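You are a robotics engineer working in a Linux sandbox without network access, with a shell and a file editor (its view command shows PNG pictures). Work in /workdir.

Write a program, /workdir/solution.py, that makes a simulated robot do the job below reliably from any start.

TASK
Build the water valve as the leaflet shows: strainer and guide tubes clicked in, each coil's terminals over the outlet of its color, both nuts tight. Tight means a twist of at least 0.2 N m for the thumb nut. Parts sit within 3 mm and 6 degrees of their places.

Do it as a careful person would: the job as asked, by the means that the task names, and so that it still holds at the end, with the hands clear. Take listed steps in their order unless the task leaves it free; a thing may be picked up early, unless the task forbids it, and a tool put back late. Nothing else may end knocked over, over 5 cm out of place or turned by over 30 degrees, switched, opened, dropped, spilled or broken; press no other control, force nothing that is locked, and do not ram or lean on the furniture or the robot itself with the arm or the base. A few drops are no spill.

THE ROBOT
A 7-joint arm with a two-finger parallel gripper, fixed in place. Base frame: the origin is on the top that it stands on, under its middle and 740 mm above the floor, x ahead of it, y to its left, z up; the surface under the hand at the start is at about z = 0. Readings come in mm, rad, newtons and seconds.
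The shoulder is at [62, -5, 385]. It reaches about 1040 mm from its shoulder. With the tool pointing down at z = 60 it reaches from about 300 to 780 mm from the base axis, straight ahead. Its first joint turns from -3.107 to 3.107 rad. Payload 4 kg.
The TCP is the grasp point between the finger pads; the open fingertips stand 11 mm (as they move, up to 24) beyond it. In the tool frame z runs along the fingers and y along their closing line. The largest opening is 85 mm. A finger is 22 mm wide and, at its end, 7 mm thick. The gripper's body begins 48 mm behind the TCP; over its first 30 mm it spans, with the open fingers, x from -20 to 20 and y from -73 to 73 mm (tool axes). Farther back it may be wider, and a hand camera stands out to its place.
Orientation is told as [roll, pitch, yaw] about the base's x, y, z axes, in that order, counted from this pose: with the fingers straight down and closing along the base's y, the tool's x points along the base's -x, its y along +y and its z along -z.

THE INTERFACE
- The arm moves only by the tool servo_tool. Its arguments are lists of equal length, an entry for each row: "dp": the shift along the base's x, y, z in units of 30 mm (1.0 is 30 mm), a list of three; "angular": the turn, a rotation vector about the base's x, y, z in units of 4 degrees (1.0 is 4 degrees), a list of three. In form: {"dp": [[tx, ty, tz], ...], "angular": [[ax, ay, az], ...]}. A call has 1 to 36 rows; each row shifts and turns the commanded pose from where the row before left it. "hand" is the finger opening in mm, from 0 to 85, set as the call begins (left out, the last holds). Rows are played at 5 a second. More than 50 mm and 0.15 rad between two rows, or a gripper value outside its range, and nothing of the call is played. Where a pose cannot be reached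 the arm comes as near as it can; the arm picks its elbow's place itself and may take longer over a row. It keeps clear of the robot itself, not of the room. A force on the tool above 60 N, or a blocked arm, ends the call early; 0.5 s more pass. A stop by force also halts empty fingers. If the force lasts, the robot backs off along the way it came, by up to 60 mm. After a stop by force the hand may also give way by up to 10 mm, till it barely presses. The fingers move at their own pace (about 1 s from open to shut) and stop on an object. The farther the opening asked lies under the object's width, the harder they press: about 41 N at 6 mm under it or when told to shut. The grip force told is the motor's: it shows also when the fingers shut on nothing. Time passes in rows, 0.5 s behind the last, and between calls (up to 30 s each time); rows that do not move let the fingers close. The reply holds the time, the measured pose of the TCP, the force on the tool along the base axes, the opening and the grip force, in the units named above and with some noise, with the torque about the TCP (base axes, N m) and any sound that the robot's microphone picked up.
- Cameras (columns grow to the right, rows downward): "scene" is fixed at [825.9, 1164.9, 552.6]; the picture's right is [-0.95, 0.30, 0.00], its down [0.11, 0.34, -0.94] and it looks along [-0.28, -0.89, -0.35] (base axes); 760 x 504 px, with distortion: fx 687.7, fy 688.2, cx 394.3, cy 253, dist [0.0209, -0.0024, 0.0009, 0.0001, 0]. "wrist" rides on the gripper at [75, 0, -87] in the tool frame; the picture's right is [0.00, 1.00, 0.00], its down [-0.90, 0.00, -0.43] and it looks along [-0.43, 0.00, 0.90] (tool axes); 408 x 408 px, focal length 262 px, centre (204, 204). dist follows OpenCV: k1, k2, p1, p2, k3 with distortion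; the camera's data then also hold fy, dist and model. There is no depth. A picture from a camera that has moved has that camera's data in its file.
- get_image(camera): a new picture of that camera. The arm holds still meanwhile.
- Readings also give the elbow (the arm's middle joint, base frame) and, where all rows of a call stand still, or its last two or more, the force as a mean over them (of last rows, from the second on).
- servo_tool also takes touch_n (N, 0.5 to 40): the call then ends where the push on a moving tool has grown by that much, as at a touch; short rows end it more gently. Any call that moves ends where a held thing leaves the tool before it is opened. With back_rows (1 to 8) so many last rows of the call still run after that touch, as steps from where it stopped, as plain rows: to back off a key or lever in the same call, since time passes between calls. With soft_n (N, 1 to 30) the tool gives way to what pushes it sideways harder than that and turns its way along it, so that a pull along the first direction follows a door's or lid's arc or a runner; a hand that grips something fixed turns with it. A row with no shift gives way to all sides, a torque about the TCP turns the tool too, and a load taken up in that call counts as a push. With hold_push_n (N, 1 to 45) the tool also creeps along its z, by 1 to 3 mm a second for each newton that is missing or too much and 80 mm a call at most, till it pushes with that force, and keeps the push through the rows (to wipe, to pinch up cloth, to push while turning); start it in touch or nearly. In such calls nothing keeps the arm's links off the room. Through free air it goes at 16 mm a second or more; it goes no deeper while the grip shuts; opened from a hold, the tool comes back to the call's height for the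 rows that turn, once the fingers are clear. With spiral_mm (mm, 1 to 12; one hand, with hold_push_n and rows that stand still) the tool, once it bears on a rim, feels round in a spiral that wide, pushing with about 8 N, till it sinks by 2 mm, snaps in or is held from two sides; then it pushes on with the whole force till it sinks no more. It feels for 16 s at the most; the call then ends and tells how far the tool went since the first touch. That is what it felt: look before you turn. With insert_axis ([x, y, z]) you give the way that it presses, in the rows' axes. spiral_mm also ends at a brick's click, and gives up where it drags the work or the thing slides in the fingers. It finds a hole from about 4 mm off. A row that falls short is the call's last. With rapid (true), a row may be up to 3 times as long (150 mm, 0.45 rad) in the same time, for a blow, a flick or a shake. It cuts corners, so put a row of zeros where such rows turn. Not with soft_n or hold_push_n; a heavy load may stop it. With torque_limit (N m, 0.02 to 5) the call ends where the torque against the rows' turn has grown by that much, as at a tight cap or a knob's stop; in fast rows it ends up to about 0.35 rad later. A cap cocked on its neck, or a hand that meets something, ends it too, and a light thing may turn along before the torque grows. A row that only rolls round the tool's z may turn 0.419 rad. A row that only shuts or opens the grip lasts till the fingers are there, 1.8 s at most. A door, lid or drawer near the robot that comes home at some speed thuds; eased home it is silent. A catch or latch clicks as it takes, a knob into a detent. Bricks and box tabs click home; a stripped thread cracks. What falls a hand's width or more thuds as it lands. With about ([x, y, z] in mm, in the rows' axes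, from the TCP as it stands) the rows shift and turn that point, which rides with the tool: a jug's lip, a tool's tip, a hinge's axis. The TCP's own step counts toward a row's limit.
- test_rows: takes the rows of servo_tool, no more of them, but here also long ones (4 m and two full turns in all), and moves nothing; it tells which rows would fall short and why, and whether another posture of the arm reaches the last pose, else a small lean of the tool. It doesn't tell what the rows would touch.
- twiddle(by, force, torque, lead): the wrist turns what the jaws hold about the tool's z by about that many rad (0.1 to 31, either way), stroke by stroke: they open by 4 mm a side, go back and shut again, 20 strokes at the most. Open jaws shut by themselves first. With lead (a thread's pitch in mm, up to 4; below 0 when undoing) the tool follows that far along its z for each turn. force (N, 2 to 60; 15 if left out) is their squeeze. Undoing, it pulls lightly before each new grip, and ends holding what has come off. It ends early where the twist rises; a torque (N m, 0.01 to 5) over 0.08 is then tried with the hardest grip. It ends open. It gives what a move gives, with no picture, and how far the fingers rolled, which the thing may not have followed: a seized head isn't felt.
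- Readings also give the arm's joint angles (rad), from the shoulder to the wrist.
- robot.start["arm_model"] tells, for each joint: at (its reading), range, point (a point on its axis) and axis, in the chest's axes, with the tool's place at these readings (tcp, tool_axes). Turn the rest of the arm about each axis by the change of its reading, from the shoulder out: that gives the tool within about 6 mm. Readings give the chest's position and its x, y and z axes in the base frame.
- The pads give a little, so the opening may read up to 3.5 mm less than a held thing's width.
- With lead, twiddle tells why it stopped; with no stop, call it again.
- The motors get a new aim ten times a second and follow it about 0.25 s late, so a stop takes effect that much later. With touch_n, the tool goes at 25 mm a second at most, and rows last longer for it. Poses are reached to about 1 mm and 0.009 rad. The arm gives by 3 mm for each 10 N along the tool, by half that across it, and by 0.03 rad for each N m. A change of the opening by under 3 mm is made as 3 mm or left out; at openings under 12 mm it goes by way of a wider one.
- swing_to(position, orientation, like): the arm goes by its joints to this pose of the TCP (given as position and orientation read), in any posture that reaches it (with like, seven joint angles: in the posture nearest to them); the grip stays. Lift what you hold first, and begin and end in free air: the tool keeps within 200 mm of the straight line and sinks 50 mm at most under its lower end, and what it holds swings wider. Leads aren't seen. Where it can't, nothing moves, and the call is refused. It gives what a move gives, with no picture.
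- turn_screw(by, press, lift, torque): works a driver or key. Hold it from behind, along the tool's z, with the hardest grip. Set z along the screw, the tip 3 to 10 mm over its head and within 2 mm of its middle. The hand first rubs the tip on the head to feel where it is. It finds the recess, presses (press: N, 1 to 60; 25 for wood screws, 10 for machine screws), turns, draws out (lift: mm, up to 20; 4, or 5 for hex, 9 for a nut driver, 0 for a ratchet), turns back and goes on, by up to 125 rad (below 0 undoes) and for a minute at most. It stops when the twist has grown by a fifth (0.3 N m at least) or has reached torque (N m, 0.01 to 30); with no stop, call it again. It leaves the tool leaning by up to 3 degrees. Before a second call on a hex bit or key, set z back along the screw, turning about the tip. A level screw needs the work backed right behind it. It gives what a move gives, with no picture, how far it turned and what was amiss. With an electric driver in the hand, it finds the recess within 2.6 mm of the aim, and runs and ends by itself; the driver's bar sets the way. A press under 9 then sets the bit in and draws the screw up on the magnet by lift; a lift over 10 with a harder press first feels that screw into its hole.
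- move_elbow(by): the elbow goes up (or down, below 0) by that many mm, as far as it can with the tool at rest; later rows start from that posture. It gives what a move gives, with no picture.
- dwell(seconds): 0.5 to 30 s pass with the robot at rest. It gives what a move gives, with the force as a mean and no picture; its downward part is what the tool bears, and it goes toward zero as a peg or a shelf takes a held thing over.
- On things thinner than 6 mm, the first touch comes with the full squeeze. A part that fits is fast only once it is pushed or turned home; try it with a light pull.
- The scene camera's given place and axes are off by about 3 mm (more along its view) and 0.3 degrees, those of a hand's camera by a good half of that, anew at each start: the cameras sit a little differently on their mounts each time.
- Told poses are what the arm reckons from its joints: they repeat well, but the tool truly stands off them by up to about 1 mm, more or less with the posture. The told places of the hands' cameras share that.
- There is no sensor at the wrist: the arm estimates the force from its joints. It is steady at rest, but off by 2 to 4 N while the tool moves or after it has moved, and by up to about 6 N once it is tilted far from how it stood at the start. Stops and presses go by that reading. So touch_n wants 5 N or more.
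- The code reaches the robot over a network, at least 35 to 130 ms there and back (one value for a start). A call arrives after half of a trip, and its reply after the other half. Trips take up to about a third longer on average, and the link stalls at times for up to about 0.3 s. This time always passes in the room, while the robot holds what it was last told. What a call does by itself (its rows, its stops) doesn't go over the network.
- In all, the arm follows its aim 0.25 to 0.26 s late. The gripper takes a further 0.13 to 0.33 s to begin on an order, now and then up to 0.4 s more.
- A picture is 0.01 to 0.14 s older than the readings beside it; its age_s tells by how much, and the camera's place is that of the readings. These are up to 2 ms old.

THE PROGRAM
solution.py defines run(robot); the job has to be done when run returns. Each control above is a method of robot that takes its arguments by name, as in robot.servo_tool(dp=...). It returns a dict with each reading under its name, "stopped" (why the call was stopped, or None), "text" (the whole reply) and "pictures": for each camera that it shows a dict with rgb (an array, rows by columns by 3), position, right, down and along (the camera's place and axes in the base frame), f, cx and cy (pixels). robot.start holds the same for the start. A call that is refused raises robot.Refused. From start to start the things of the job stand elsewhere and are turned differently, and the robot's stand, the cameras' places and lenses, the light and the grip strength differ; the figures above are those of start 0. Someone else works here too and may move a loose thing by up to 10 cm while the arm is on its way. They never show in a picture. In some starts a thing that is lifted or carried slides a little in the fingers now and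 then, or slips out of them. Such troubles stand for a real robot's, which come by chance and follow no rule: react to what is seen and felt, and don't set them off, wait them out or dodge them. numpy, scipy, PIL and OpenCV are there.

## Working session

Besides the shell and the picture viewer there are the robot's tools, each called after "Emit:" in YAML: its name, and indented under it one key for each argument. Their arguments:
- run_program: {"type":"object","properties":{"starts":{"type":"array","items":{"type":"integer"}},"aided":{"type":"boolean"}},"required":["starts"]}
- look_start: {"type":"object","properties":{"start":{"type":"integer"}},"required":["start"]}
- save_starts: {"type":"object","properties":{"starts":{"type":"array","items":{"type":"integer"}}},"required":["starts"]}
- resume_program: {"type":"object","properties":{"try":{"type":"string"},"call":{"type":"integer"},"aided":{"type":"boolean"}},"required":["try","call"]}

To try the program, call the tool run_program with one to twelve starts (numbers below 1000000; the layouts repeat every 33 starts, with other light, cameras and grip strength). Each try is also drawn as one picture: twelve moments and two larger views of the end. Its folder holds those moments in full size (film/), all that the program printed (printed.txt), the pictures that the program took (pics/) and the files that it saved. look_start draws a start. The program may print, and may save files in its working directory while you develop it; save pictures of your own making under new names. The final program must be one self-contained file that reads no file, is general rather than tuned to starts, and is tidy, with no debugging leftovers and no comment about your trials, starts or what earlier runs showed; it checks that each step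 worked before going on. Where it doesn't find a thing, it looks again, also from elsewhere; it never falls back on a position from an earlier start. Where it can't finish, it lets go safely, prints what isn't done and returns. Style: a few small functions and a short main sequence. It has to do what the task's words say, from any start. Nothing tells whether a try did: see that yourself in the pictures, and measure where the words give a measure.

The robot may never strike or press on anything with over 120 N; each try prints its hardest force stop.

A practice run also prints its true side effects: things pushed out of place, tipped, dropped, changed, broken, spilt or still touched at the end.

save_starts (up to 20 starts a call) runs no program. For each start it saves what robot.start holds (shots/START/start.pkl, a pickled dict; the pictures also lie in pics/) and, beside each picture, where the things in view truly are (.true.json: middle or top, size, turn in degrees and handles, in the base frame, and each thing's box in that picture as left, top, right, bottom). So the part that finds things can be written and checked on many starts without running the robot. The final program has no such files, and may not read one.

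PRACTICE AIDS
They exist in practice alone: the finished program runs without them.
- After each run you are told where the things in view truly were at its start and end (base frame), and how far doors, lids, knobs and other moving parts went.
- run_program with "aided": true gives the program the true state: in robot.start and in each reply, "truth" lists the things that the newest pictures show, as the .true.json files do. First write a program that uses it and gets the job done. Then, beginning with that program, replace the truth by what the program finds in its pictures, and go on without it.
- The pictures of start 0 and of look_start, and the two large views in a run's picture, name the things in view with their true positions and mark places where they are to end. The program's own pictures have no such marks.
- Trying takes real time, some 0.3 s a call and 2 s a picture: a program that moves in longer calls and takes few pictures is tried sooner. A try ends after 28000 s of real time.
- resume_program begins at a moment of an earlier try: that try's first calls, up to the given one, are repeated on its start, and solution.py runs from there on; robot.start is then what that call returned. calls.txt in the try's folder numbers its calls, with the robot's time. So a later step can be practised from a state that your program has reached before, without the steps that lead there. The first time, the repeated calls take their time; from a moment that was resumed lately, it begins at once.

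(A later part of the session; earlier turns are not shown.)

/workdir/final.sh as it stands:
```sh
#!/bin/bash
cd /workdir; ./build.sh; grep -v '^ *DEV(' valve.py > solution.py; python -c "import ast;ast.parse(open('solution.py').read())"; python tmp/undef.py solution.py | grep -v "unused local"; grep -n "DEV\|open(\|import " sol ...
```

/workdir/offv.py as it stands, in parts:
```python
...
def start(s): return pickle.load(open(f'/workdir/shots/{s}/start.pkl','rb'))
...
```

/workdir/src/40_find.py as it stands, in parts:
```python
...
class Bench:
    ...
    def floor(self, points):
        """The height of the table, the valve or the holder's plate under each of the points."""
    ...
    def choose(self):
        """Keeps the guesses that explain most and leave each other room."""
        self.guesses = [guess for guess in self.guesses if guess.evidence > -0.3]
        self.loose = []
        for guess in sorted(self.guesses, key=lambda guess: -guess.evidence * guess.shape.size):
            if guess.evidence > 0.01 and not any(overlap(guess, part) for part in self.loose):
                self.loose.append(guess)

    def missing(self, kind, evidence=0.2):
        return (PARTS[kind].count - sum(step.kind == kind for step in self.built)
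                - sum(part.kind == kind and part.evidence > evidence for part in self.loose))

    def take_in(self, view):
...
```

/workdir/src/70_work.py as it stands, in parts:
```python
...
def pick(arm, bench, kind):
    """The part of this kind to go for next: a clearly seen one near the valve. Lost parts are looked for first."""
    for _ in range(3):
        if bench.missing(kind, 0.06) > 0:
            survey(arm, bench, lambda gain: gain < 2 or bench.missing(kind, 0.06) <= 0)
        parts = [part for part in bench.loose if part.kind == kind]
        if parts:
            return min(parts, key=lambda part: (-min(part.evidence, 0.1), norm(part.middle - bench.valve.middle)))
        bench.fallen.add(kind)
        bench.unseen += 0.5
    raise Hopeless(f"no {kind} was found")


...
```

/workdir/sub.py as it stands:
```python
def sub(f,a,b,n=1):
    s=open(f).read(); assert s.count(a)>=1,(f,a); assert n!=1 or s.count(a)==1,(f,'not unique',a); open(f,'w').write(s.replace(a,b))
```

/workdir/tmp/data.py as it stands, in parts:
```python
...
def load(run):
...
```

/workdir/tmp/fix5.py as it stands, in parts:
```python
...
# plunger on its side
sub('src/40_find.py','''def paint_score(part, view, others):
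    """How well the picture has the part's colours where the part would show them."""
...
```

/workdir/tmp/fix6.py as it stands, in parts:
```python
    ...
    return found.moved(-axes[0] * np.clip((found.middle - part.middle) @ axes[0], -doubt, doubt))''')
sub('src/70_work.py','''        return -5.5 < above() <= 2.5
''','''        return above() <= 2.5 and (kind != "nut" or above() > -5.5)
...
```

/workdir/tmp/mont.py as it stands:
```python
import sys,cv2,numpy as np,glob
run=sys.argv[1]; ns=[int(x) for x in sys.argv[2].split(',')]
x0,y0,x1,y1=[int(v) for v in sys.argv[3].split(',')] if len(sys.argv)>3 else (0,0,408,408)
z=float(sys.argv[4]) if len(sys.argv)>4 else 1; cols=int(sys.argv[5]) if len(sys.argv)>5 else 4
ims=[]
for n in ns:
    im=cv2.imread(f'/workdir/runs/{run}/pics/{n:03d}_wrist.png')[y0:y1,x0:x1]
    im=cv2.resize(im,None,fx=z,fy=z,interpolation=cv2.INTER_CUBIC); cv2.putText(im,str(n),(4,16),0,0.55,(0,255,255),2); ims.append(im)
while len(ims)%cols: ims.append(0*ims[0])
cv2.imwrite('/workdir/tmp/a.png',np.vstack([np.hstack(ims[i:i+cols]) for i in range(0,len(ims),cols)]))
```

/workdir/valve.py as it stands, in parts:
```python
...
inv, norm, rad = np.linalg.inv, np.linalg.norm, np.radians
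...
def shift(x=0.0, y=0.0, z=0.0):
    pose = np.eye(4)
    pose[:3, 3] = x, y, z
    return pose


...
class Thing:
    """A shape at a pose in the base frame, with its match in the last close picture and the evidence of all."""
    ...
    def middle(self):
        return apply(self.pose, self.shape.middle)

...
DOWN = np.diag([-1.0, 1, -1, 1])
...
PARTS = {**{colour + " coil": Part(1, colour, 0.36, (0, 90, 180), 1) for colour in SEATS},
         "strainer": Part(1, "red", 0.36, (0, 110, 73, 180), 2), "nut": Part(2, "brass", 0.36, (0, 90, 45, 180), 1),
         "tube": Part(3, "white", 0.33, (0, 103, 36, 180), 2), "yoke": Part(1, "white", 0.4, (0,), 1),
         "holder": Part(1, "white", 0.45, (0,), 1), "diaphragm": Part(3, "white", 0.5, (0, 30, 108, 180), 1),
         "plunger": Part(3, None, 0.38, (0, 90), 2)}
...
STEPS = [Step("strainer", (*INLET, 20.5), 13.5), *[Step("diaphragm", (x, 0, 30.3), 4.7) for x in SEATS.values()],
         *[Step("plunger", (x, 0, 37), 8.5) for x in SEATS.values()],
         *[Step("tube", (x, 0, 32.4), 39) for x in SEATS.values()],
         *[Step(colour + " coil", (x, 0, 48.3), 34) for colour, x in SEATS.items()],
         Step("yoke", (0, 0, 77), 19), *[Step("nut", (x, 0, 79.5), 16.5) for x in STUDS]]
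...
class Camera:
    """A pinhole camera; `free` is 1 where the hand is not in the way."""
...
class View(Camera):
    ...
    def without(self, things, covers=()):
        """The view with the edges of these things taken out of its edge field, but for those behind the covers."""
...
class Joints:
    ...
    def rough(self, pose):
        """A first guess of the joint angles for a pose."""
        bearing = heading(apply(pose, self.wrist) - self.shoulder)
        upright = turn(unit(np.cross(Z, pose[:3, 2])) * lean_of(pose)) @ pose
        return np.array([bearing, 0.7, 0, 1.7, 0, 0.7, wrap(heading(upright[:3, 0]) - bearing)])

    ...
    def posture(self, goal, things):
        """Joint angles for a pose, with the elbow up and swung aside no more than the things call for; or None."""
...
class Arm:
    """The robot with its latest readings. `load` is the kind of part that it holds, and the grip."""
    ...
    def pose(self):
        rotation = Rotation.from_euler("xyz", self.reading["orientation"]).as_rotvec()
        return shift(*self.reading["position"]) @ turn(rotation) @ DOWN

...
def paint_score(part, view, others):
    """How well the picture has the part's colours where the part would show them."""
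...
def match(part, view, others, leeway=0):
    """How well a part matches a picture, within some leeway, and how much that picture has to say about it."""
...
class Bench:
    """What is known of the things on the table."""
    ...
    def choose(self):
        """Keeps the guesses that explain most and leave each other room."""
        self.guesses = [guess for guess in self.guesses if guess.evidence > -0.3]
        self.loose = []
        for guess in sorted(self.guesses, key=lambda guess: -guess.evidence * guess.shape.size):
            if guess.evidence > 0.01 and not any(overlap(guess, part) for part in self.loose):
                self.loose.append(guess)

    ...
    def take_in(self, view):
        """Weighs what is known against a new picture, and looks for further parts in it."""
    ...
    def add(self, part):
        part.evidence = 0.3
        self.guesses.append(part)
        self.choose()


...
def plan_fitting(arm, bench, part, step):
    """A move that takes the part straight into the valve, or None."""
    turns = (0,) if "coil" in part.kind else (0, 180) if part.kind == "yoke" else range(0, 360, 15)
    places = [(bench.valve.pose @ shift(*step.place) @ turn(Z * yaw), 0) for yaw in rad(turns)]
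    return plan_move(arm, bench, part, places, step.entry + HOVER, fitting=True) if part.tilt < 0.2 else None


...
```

```bash
cd /workdir; cat offv.py | head -60; cat dev.py | head -80; cat tmp/v.py
```

```text
from valve import *
import off,pickle
KIND={'diaphragm':'diaphragm','valve plunger':'plunger','guide tube':'tube','inlet strainer':'strainer','thumb nut':'nut','blue coil':'blue coil','green coil':'green coil','brown coil':'brown coil','coil yoke':'yoke'}
np.set_printoptions(suppress=True,linewidth=170,precision=2)
def true_thing(t):
    k=KIND[t['name']]
    return Thing(k,shift(*t['centre'])@turn(Z*rad(t['yaw']))@turn(X*rad(t['tilt']))@shift(0,3.6 if 'coil' in k else 0,-t['size'][2]/2))
def start(s): return pickle.load(open(f'/workdir/shots/{s}/start.pkl','rb'))
def trues(s): return [true_thing(t) for t in off.truth(s%33) if t['name'] in KIND]
def overlay(view,things,zoom=2,step=2,gamma=.75,labels=None,colour=(255,0,255),mask=False):
    im=cv2.resize(view.rgb,None,fx=zoom,fy=zoom,interpolation=cv2.INTER_CUBIC); im=(255*np.clip(im/255,0,1)**gamma).astype(np.uint8)
    if mask:
        m=cv2.resize(view.free,None,fx=zoom,fy=zoom,interpolation=cv2.INTER_NEAREST); im[cv2.morphologyEx(m,cv2.MORPH_GRADIENT,np.ones((2,2)))>0]=(0,255,0)
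    for i,t in enumerate(things):
        P,_=t.shape.outline(apply(inv(t.pose),view.eye),step*view.pixel_size(t.middle)); uv=(view.project(apply(t.pose,P))+.5)*zoom-.5
        for q in uv[(abs(uv)<5000).all(1)]: cv2.circle(im,(int(round(q[0])),int(round(q[1]))),0 if zoom<3 else 1,colour,-1)
        if labels and len(uv) and (abs(uv)<5000).all(): cv2.putText(im,labels[i],(int(uv[:,0].max()),int(uv[:,1].min())),0,.4,(0,255,255))
    return im
def pose_of(r): return shift(*r['position'])@turn(Rotation.from_euler('xyz',r['orientation']).as_rotvec())@DOWN
import devlog,types
def survey(run):
    """world things, offset and the calibrated wrist views of a logged run"""
    L=devlog.read(run); W=[kw for n,name,kw,r,t in L if name=='note' and kw['tag']=='world'][0]
    arm=Arm(types.SimpleNamespace(start=L[0][3])); arm.offset=W['offset']; views=[]
    for n,name,kw,r,t in L:
        if 'position' in r: arm.reading=r
        if 'wrist' in r.get('pictures',{}): views.append(arm.view(r['pictures']['wrist']))
    return [Thing(*t) for t in W['things']],arm,views
"""dev harness: logging, checkpoints, resume"""
import sys,time,pickle,os,traceback,glob,types,copy
import valve as M
from valve import *
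import devlog
np.set_printoptions(suppress=True,linewidth=200,precision=1)
STD=('time','position','orientation','ft_force','moment','width','finger_force','joint angles','elbow','chest position','chest axes','mean force',"joints allow a turn about the tool's z of")
R=None; F=None; last_step=None; BENCH=None
def say(*a):
    print('[%d %.0fs]'%(R.n,R.time),*a,file=F,flush=True)
def extra(r): return ' / '.join(l for l in r.get('text','').split('\n') if l.split(':')[0] not in STD)
class Robot(devlog.Logged):
    time=0; truth=()
    def refused(s,name): say('REFUSED',name)
    def _put(s,name,kw,r):
        super()._put(name,kw,r); s.time=r.get('time',s.time); s.truth=r.get('truth',s.truth)
        if R and name!='get_image' and (extra(r) or r.get('stopped')): say('   ',name,{k:v for k,v in kw.items() if k not in('dp','angular','like','position','orientation')},'->',extra(r).split('; the commanded')[0][:400])
def DEV(tag,arm,seated=None):
    global last_step,BENCH
    if isinstance(tag,Step):
        BENCH=seated
        if tag!=last_step: say('=== STEP',tag.kind,tag.place)
        if not arm.load and not arm.dropped and not arm.holds and (tag!=last_step or seated.fallen):
            arm.call('dwell',seconds=.5); checkpoint(arm,seated)
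        last_step=tag; return
    e=(arm.pose[:3,3]-seated[:3,3]) if seated is not None else ''
    say(tag,e,np.degrees(rotation_between(seated,arm.pose)) if seated is not None else '','F',arm.reading['ft_force'],'w',arm.width,arm.reading['finger_force'])
M.DEV=DEV
def T(t): return '%s%s t%.0f'%(t.kind,t.middle.round(0),np.degrees(t.tilt)) if t is not None else None
def wrapf(name,after):
    f=getattr(M,name)
    def g(*a,**k):
        t0=time.time(); r=f(*a,**k)
        try: after(r,time.time()-t0,*a,**k)
        except Exception: traceback.print_exc(file=F)
        return r
    setattr(M,name,g)
def state(arm,bench):
    return dict(offset=arm.offset,eye=arm.eye,valve=bench.valve.pose,leaflet=bench.room[0].pose,wood=arm.wood,unseen=bench.unseen,fallen=set(bench.fallen),tight=[STEPS.index(s) for s in bench.tight],
        built=[(t.kind,t.pose) for t in bench.built.values()],steps=[STEPS.index(s) for s in bench.built],guesses=[(t.kind,t.pose,t.evidence) for t in bench.guesses])
def restore(S,arm):
    arm.offset=S['offset']; b=Bench(Thing('valve',S['valve']),Thing('leaflet',S['leaflet'])); arm.wood=S['wood']
    b.unseen=S['unseen'].copy() if 'unseen' in S and len(S['unseen'])==len(b.unseen) else b.unseen*.05
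    b.fallen=set(S.get('fallen',())); b.tight={STEPS[i] for i in S.get('tight',())}
    b.built={STEPS[i]:Thing(*t) for i,t in zip(S.get('steps',range(99)),S['built'])}
    for k,p,e in S['guesses']: t=Thing(k,p); t.evidence=e; b.guesses.append(t)
    b.choose(); return b
def hooks():
    import devhooks; devhooks.install(sys.modules[__name__])
def begin(robot,limit=900):
    global R,F
    F=open('dev.txt','w'); R=Robot(robot,limit); M.print=lambda *a: say('PRINT',*a); hooks(); return R
def resumed(robot):
    """the checkpoint that fits this start, if it is a resumed one"""
    st=robot.start
    if st.get('time',0)<1: return None
    C=[(norm(np.array(S['position'])-st['position'])+abs(S['time']-st['time'])/8+100*abs(np.array(S['q'])-st['joint angles']).max(),f,S) for f in glob.glob('/workdir/runs/*/ck_*.pkl') for S in [pickle.load(open(f,'rb'))]]
    d,f,S=min(C,key=lambda c:c[0]); print('checkpoint',f[14:],round(d,1))
    if d>12: raise SystemExit('no checkpoint')
    return S
def with_model(st,S):
    pose=shift(*st['position'])@turn(Rotation.from_euler('xyz',st['orientation']).as_rotvec())@DOWN
    return {**st,**S['model'],'pictures':{'wrist':{'position':apply(pose,S.get('eye',(75,0,-87)))}}}
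def checkpoint(arm,bench):
    S=state(arm,bench); S.update(position=arm.reading['position'],q=arm.angles,time=arm.reading['time'],model={k:R.start[k] for k in('arm_model','chest position')})
    if not isinstance(R,devlog.Logged): return
    pickle.dump(S,open('ck_%04d.pkl'%R.n,'wb'))
from replay import *
run=sys.argv[1]; V=dict(each_view(run,set(map(int,sys.argv[2].split(","))))); ims=[]
L=devlog.read(run); S=pickle.load(open(sorted(glob.glob(f'/workdir/runs/{run}/ck_*.pkl'))[0],'rb'))
notes={}
for n,name,kw,r,t in L:
    if name=='note': notes.setdefault(n,[]).append(kw)
for n in map(int,sys.argv[2].split(',')):
    v=V[n]; th=[]
    for k in notes.get(n,[]):
        if k['tag']=='sight': th+=[Thing('valve',k['valve']),Thing(k['kind'],k['pose']@inv(k['tool']))]
        if k['tag']=='relocate': th+=[Thing(k['kind'],k['after'] if k['after'] is not None else k['before'])]
        if k['tag']=='show': th+=[Thing(*t) for t in k['things']]
    if len(sys.argv)>4: th=[]
    z=float(sys.argv[3]) if len(sys.argv)>3 else 3; im=overlay(v,th,zoom=z,step=5)
    c=(v.project(apply(v.tool,[0,0,45.]))*z).astype(int); h=210
    y0=int(np.clip(c[1]-h,0,im.shape[0]-2*h)); x0=int(np.clip(c[0]-h,0,im.shape[1]-2*h))
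    im=im[y0:y0+2*h,x0:x0+2*h].copy() if z>1.1 else im; cv2.putText(im,str(n),(4,16),0,.6,(255,255,0),2); ims.append(im)
off.save('tmp/a.png',off.grid(ims,min(len(ims),3)))
```

```bash
cd /workdir; export PYTHONPATH=$PYTHONPATH:tmp; cat > tmp/rec.py <<'E'
"""offline reconstruction of an unlogged run from its pictures"""
from offv import *
import valve as M, json, glob, types, time
M.DEV=lambda *a:None
class Rec:
    def __init__(s,run):
        s.run=run; s.st=start(int(run.split('start')[1])); s.arm=Arm(types.SimpleNamespace(start=s.st,Refused=KeyError))
        s.mount=inv(s.arm.pose)@Camera(s.st['pictures']['wrist']).pose
    def pic(s,n,width=85):
        p=json.load(open(f'/workdir/runs/{s.run}/pics/{n:03d}_wrist.json')); p['rgb']=cv2.imread(f'/workdir/runs/{s.run}/pics/{n:03d}_wrist.png')[...,::-1].copy()
        tool=Camera(p).pose@inv(s.mount); q=s.arm.joints.posture(tool,[])
        s.arm.reading={**s.st,'position':tool[:3,3].tolist(),'orientation':Rotation.from_matrix((tool@DOWN)[:3,:3]).as_euler('xyz').tolist(),'width':width,'joint angles':(q if q is not None else s.arm.joints.rough(tool)).tolist()}
        return p
    def view(s,n,width=85): return s.arm.view(s.pic(n,width))
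    def set_up(s,ns):
        it=iter(ns); old=M.go_to_any; M.go_to_any=lambda *a:None
        s.arm.robot.get_image=lambda camera:{'pictures':{'wrist':s.pic(next(it))}}
        s.bench=set_up(s.arm); M.go_to_any=old; return s.bench
def show(b): print([f'{t.kind}{t.middle.round()} t{np.degrees(t.tilt):.0f} e{t.evidence:.2f}' for t in b.loose])
E
cat > tmp/r1.py <<'E'
from rec import *
r=Rec('027_start1003'); b=r.set_up([4,8,12]); print(b.valve.middle); show(b)
for n in (13,18,23,27,31,36,40): b.take_in(r.view(n))
show(b)
pickle.dump((r.arm.offset,r.arm.wood,b.valve.pose,b.room[0].pose,[(t.kind,t.pose,t.evidence) for t in b.guesses]),open('tmp/s1003.pkl','wb'))
E
time python tmp/r1.py; python tmp/mont.py 027_start1003 45,50,56,64,72,76,82,87,92,97,105,106 0,0,408,408 0.9 4
```

```text
[457.35  38.81  48.  ]
['brown coil[421. 152.  14.] t0 e0.60', 'plunger[377. 110.  17.] t0 e0.60', 'strainer[373.  -1.  17.] t0 e0.60', 'nut[ 482. -119.    9.] t0 e0.60', 'diaphragm[625.  50.   8.] t0 e0.48', 'plunger[587. 105.  17.] t0 e0.32', 'plunger[596. 216.   5.] t90 e0.04', 'diaphragm[559. 252.   8.] t0 e0.01']
['yoke[ 285. -173.    7.] t0 e0.60', 'holder[676. 202.   8.] t0 e0.27', 'brown coil[421. 152.  14.] t0 e0.60', 'green coil[ 305. -360.   14.] t0 e0.34', 'plunger[377. 110.  17.] t0 e0.60', 'plunger[587. 105.  17.] t0 e0.60', 'blue coil[ 430. -265.   14.] t0 e0.33', 'strainer[373.  -1.  17.] t0 e0.60', 'nut[ 482. -119.    9.] t0 e0.60', 'diaphragm[625.  50.   8.] t0 e0.60', 'diaphragm[559. 252.   8.] t0 e0.50', 'nut[ 382. -349.    9.] t0 e0.41', 'plunger[590. 208.  17.] t0 e0.20', 'diaphragm[662. 371.   8.] t0 e0.22', 'tube[779. 315.  13.] t103 e0.12', 'tube[812. 125.  13.] t103 e0.08', 'tube[879.  60.  13.] t103 e0.06']
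real	0m36.542s
user	0m36.049s
sys	0m1.220s
```

View /workdir/tmp/a.png

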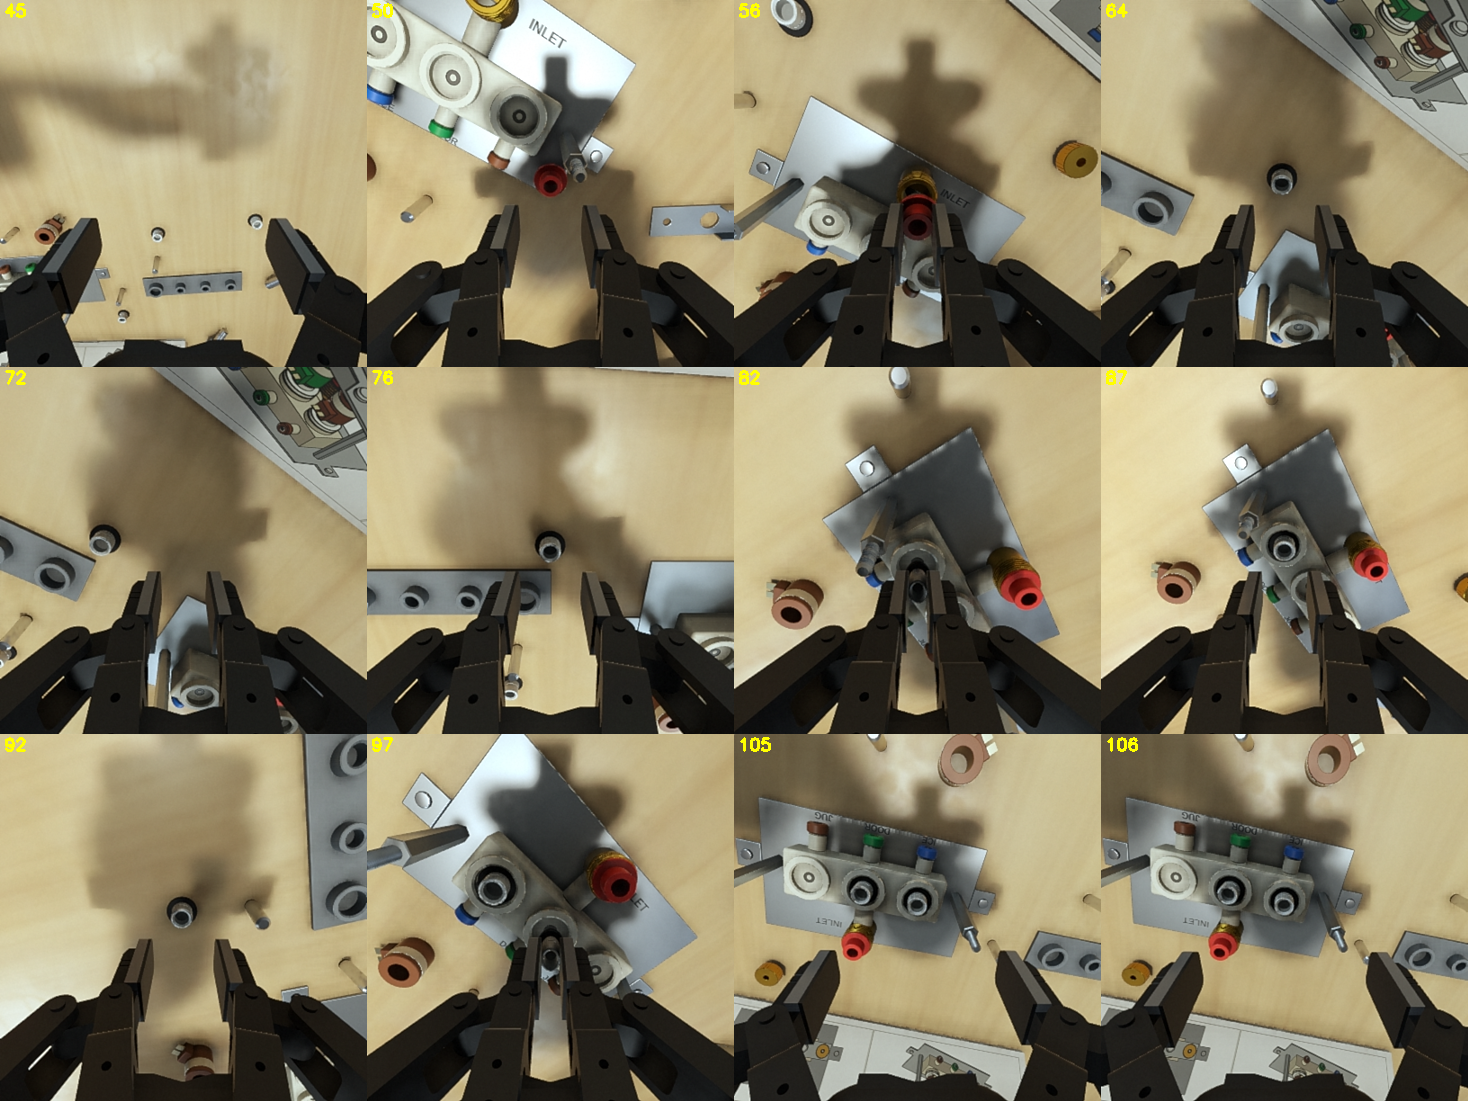

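```bash
cd /workdir; export PYTHONPATH=$PYTHONPATH:tmp; cat > tmp/r2.py <<'E'
from rec import *
r=Rec('027_start1003'); off_,wood,vp,lp,G=pickle.load(open('tmp/s1003.pkl','rb')); r.arm.offset=off_; r.arm.wood=wood
b=Bench(Thing('valve',vp),Thing('leaflet',lp))
for k,p,e in G:
    t=Thing(k,p); t.evidence=e
    if k!='strainer' and not(k=='diaphragm' and t.middle[1]<300): b.guesses.append(t)
b.choose()
for s in STEPS[:2]: b.built[s]=Thing(s.kind,vp@shift(*s.place))
b.fallen.add('diaphragm')
for n in (105,106):
    v=r.view(n); b.take_in(v); print(n,[f'{t.kind}{t.middle.round()} t{np.degrees(t.tilt):.0f} e{t.evidence:.2f}' for t in b.guesses if t.kind=='diaphragm'])
    for s in STEPS[1:4]:
        t=Thing('diaphragm',vp@shift(*s.place)); others=[x for x in b.assembly if x is not b.built.get(s)]
        w=v.without(others)
        print('  ',s.place,np.round(match(t,w,others,1),2),np.round(match(t,v,others,1),2),paint_score(t,v,others))
E
time python tmp/r2.py
```

```text
105 ['diaphragm[662. 371.   8.] t0 e0.22', 'diaphragm[662. 184.  12.] t180 e-0.00', 'diaphragm[622. 153.  17.] t30 e0.02', 'diaphragm[624. 150.  12.] t180 e0.02', 'diaphragm[457.  39.  38.] t0 e0.09']
   (-46.0, 0, 30.3) [0.55 0.97] [0.86 0.97] 0.9148929
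   (0.0, 0, 30.3) [0.6  0.92] [0.85 0.92] 0.96057355
   (46.0, 0, 30.3) [0.15 0.65] [0.23 0.65] 0.49209335
106 ['diaphragm[662. 371.   8.] t0 e0.22', 'diaphragm[662. 184.  12.] t180 e-0.01', 'diaphragm[622. 153.  17.] t30 e0.05', 'diaphragm[624. 150.  12.] t180 e0.04', 'diaphragm[457.  39.  38.] t0 e0.18', 'diaphragm[662. 184.  12.] t180 e-0.01', 'diaphragm[622. 153.  17.] t30 e0.04', 'diaphragm[625. 150.  12.] t180 e0.03', 'diaphragm[458.  40.  38.] t0 e0.20']
   (-46.0, 0, 30.3) [0.56 0.97] [0.87 0.97] 0.9156797
   (0.0, 0, 30.3) [0.59 0.92] [0.84 0.92] 0.96451116
   (46.0, 0, 30.3) [0.14 0.65] [0.22 0.65] 0.49615926
real	0m5.011s
user	0m5.163s
sys	0m0.040s
```

```bash
cd /workdir; export PYTHONPATH=$PYTHONPATH:tmp; python - <<'E'
from sub import sub
sub('src/70_work.py','''    """The part of this kind to go for next: a clearly seen one near the valve. Lost parts are looked for first."""
    for _ in range(3):''','''    """The part of this kind to go for next: one that lies on the valve, else a clearly seen one near it."""
    def order(part):
        return bench.floor(part.middle[None])[0] < 20, -min(part.evidence, 0.1), norm(part.middle - bench.valve.middle)

    for _ in range(3):''')
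sub('src/70_work.py','''            return min(parts, key=lambda part: (-min(part.evidence, 0.1), norm(part.middle - bench.valve.middle)))''','''            return min(parts, key=order)''')
sub('src/40_find.py','''        self.guesses = [guess for guess in self.guesses if guess.evidence > -0.3]
''','''        self.guesses = [guess for guess in self.guesses if guess.evidence > -0.3 and self.unbuilt(guess.kind)]
''')
sub('src/40_find.py','''    def missing(self, kind, evidence=0.2):
        return (PARTS[kind].count - sum(step.kind == kind for step in self.built)
                - sum(part.kind == kind and part.evidence > evidence for part in self.loose))
''','''    def unbuilt(self, kind):
        return PARTS[kind].count - sum(step.kind == kind for step in self.built)

    def missing(self, kind, evidence=0.2):
        return self.unbuilt(kind) - sum(part.kind == kind and part.evidence > evidence for part in self.loose)
''')
E
./final.sh; cat >> tmp/r2.py <<'E'
for t in b.guesses:
    if t.kind=='diaphragm' and t.middle[2]>30: t.evidence=0.08
b.choose(); show(b)
p=pick(r.arm,b,'diaphragm'); print(p.middle)
t0=time.time(); m=plan_fitting(r.arm,b,p,STEPS[2]); print(m is not None,time.time()-t0)
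E
python tmp/r2.py | tail -3
```

```text
unused globals {'run', 'coil_shape'}
7:import collections
8:import contextlib
9:import copy
10:import functools
11:import heapq
12:import itertools
14:import cv2
15:import numpy as np
16:from scipy.spatial.transform import Rotation
 1829 11510 91788 solution.py
1
['yoke[ 285. -173.    7.] t0 e0.60', 'holder[676. 202.   8.] t0 e0.28', 'brown coil[421. 152.  14.] t0 e0.60', 'green coil[ 305. -360.   14.] t0 e0.34', 'plunger[377. 110.  17.] t0 e0.60', 'plunger[587. 105.  17.] t0 e0.60', 'blue coil[ 430. -265.   14.] t0 e0.33', 'nut[ 482. -119.    9.] t0 e0.60', 'nut[ 382. -349.    9.] t0 e0.41', 'plunger[590. 208.  17.] t0 e0.23', 'diaphragm[662. 371.   8.] t0 e0.22', 'tube[779. 315.  13.] t103 e0.12', 'tube[812. 125.  13.] t103 e0.08', 'tube[879.  60.  13.] t103 e0.06', 'diaphragm[457.  39.  38.] t0 e0.08']
[457.35  38.81  37.8 ]
True 5.863550901412964
```

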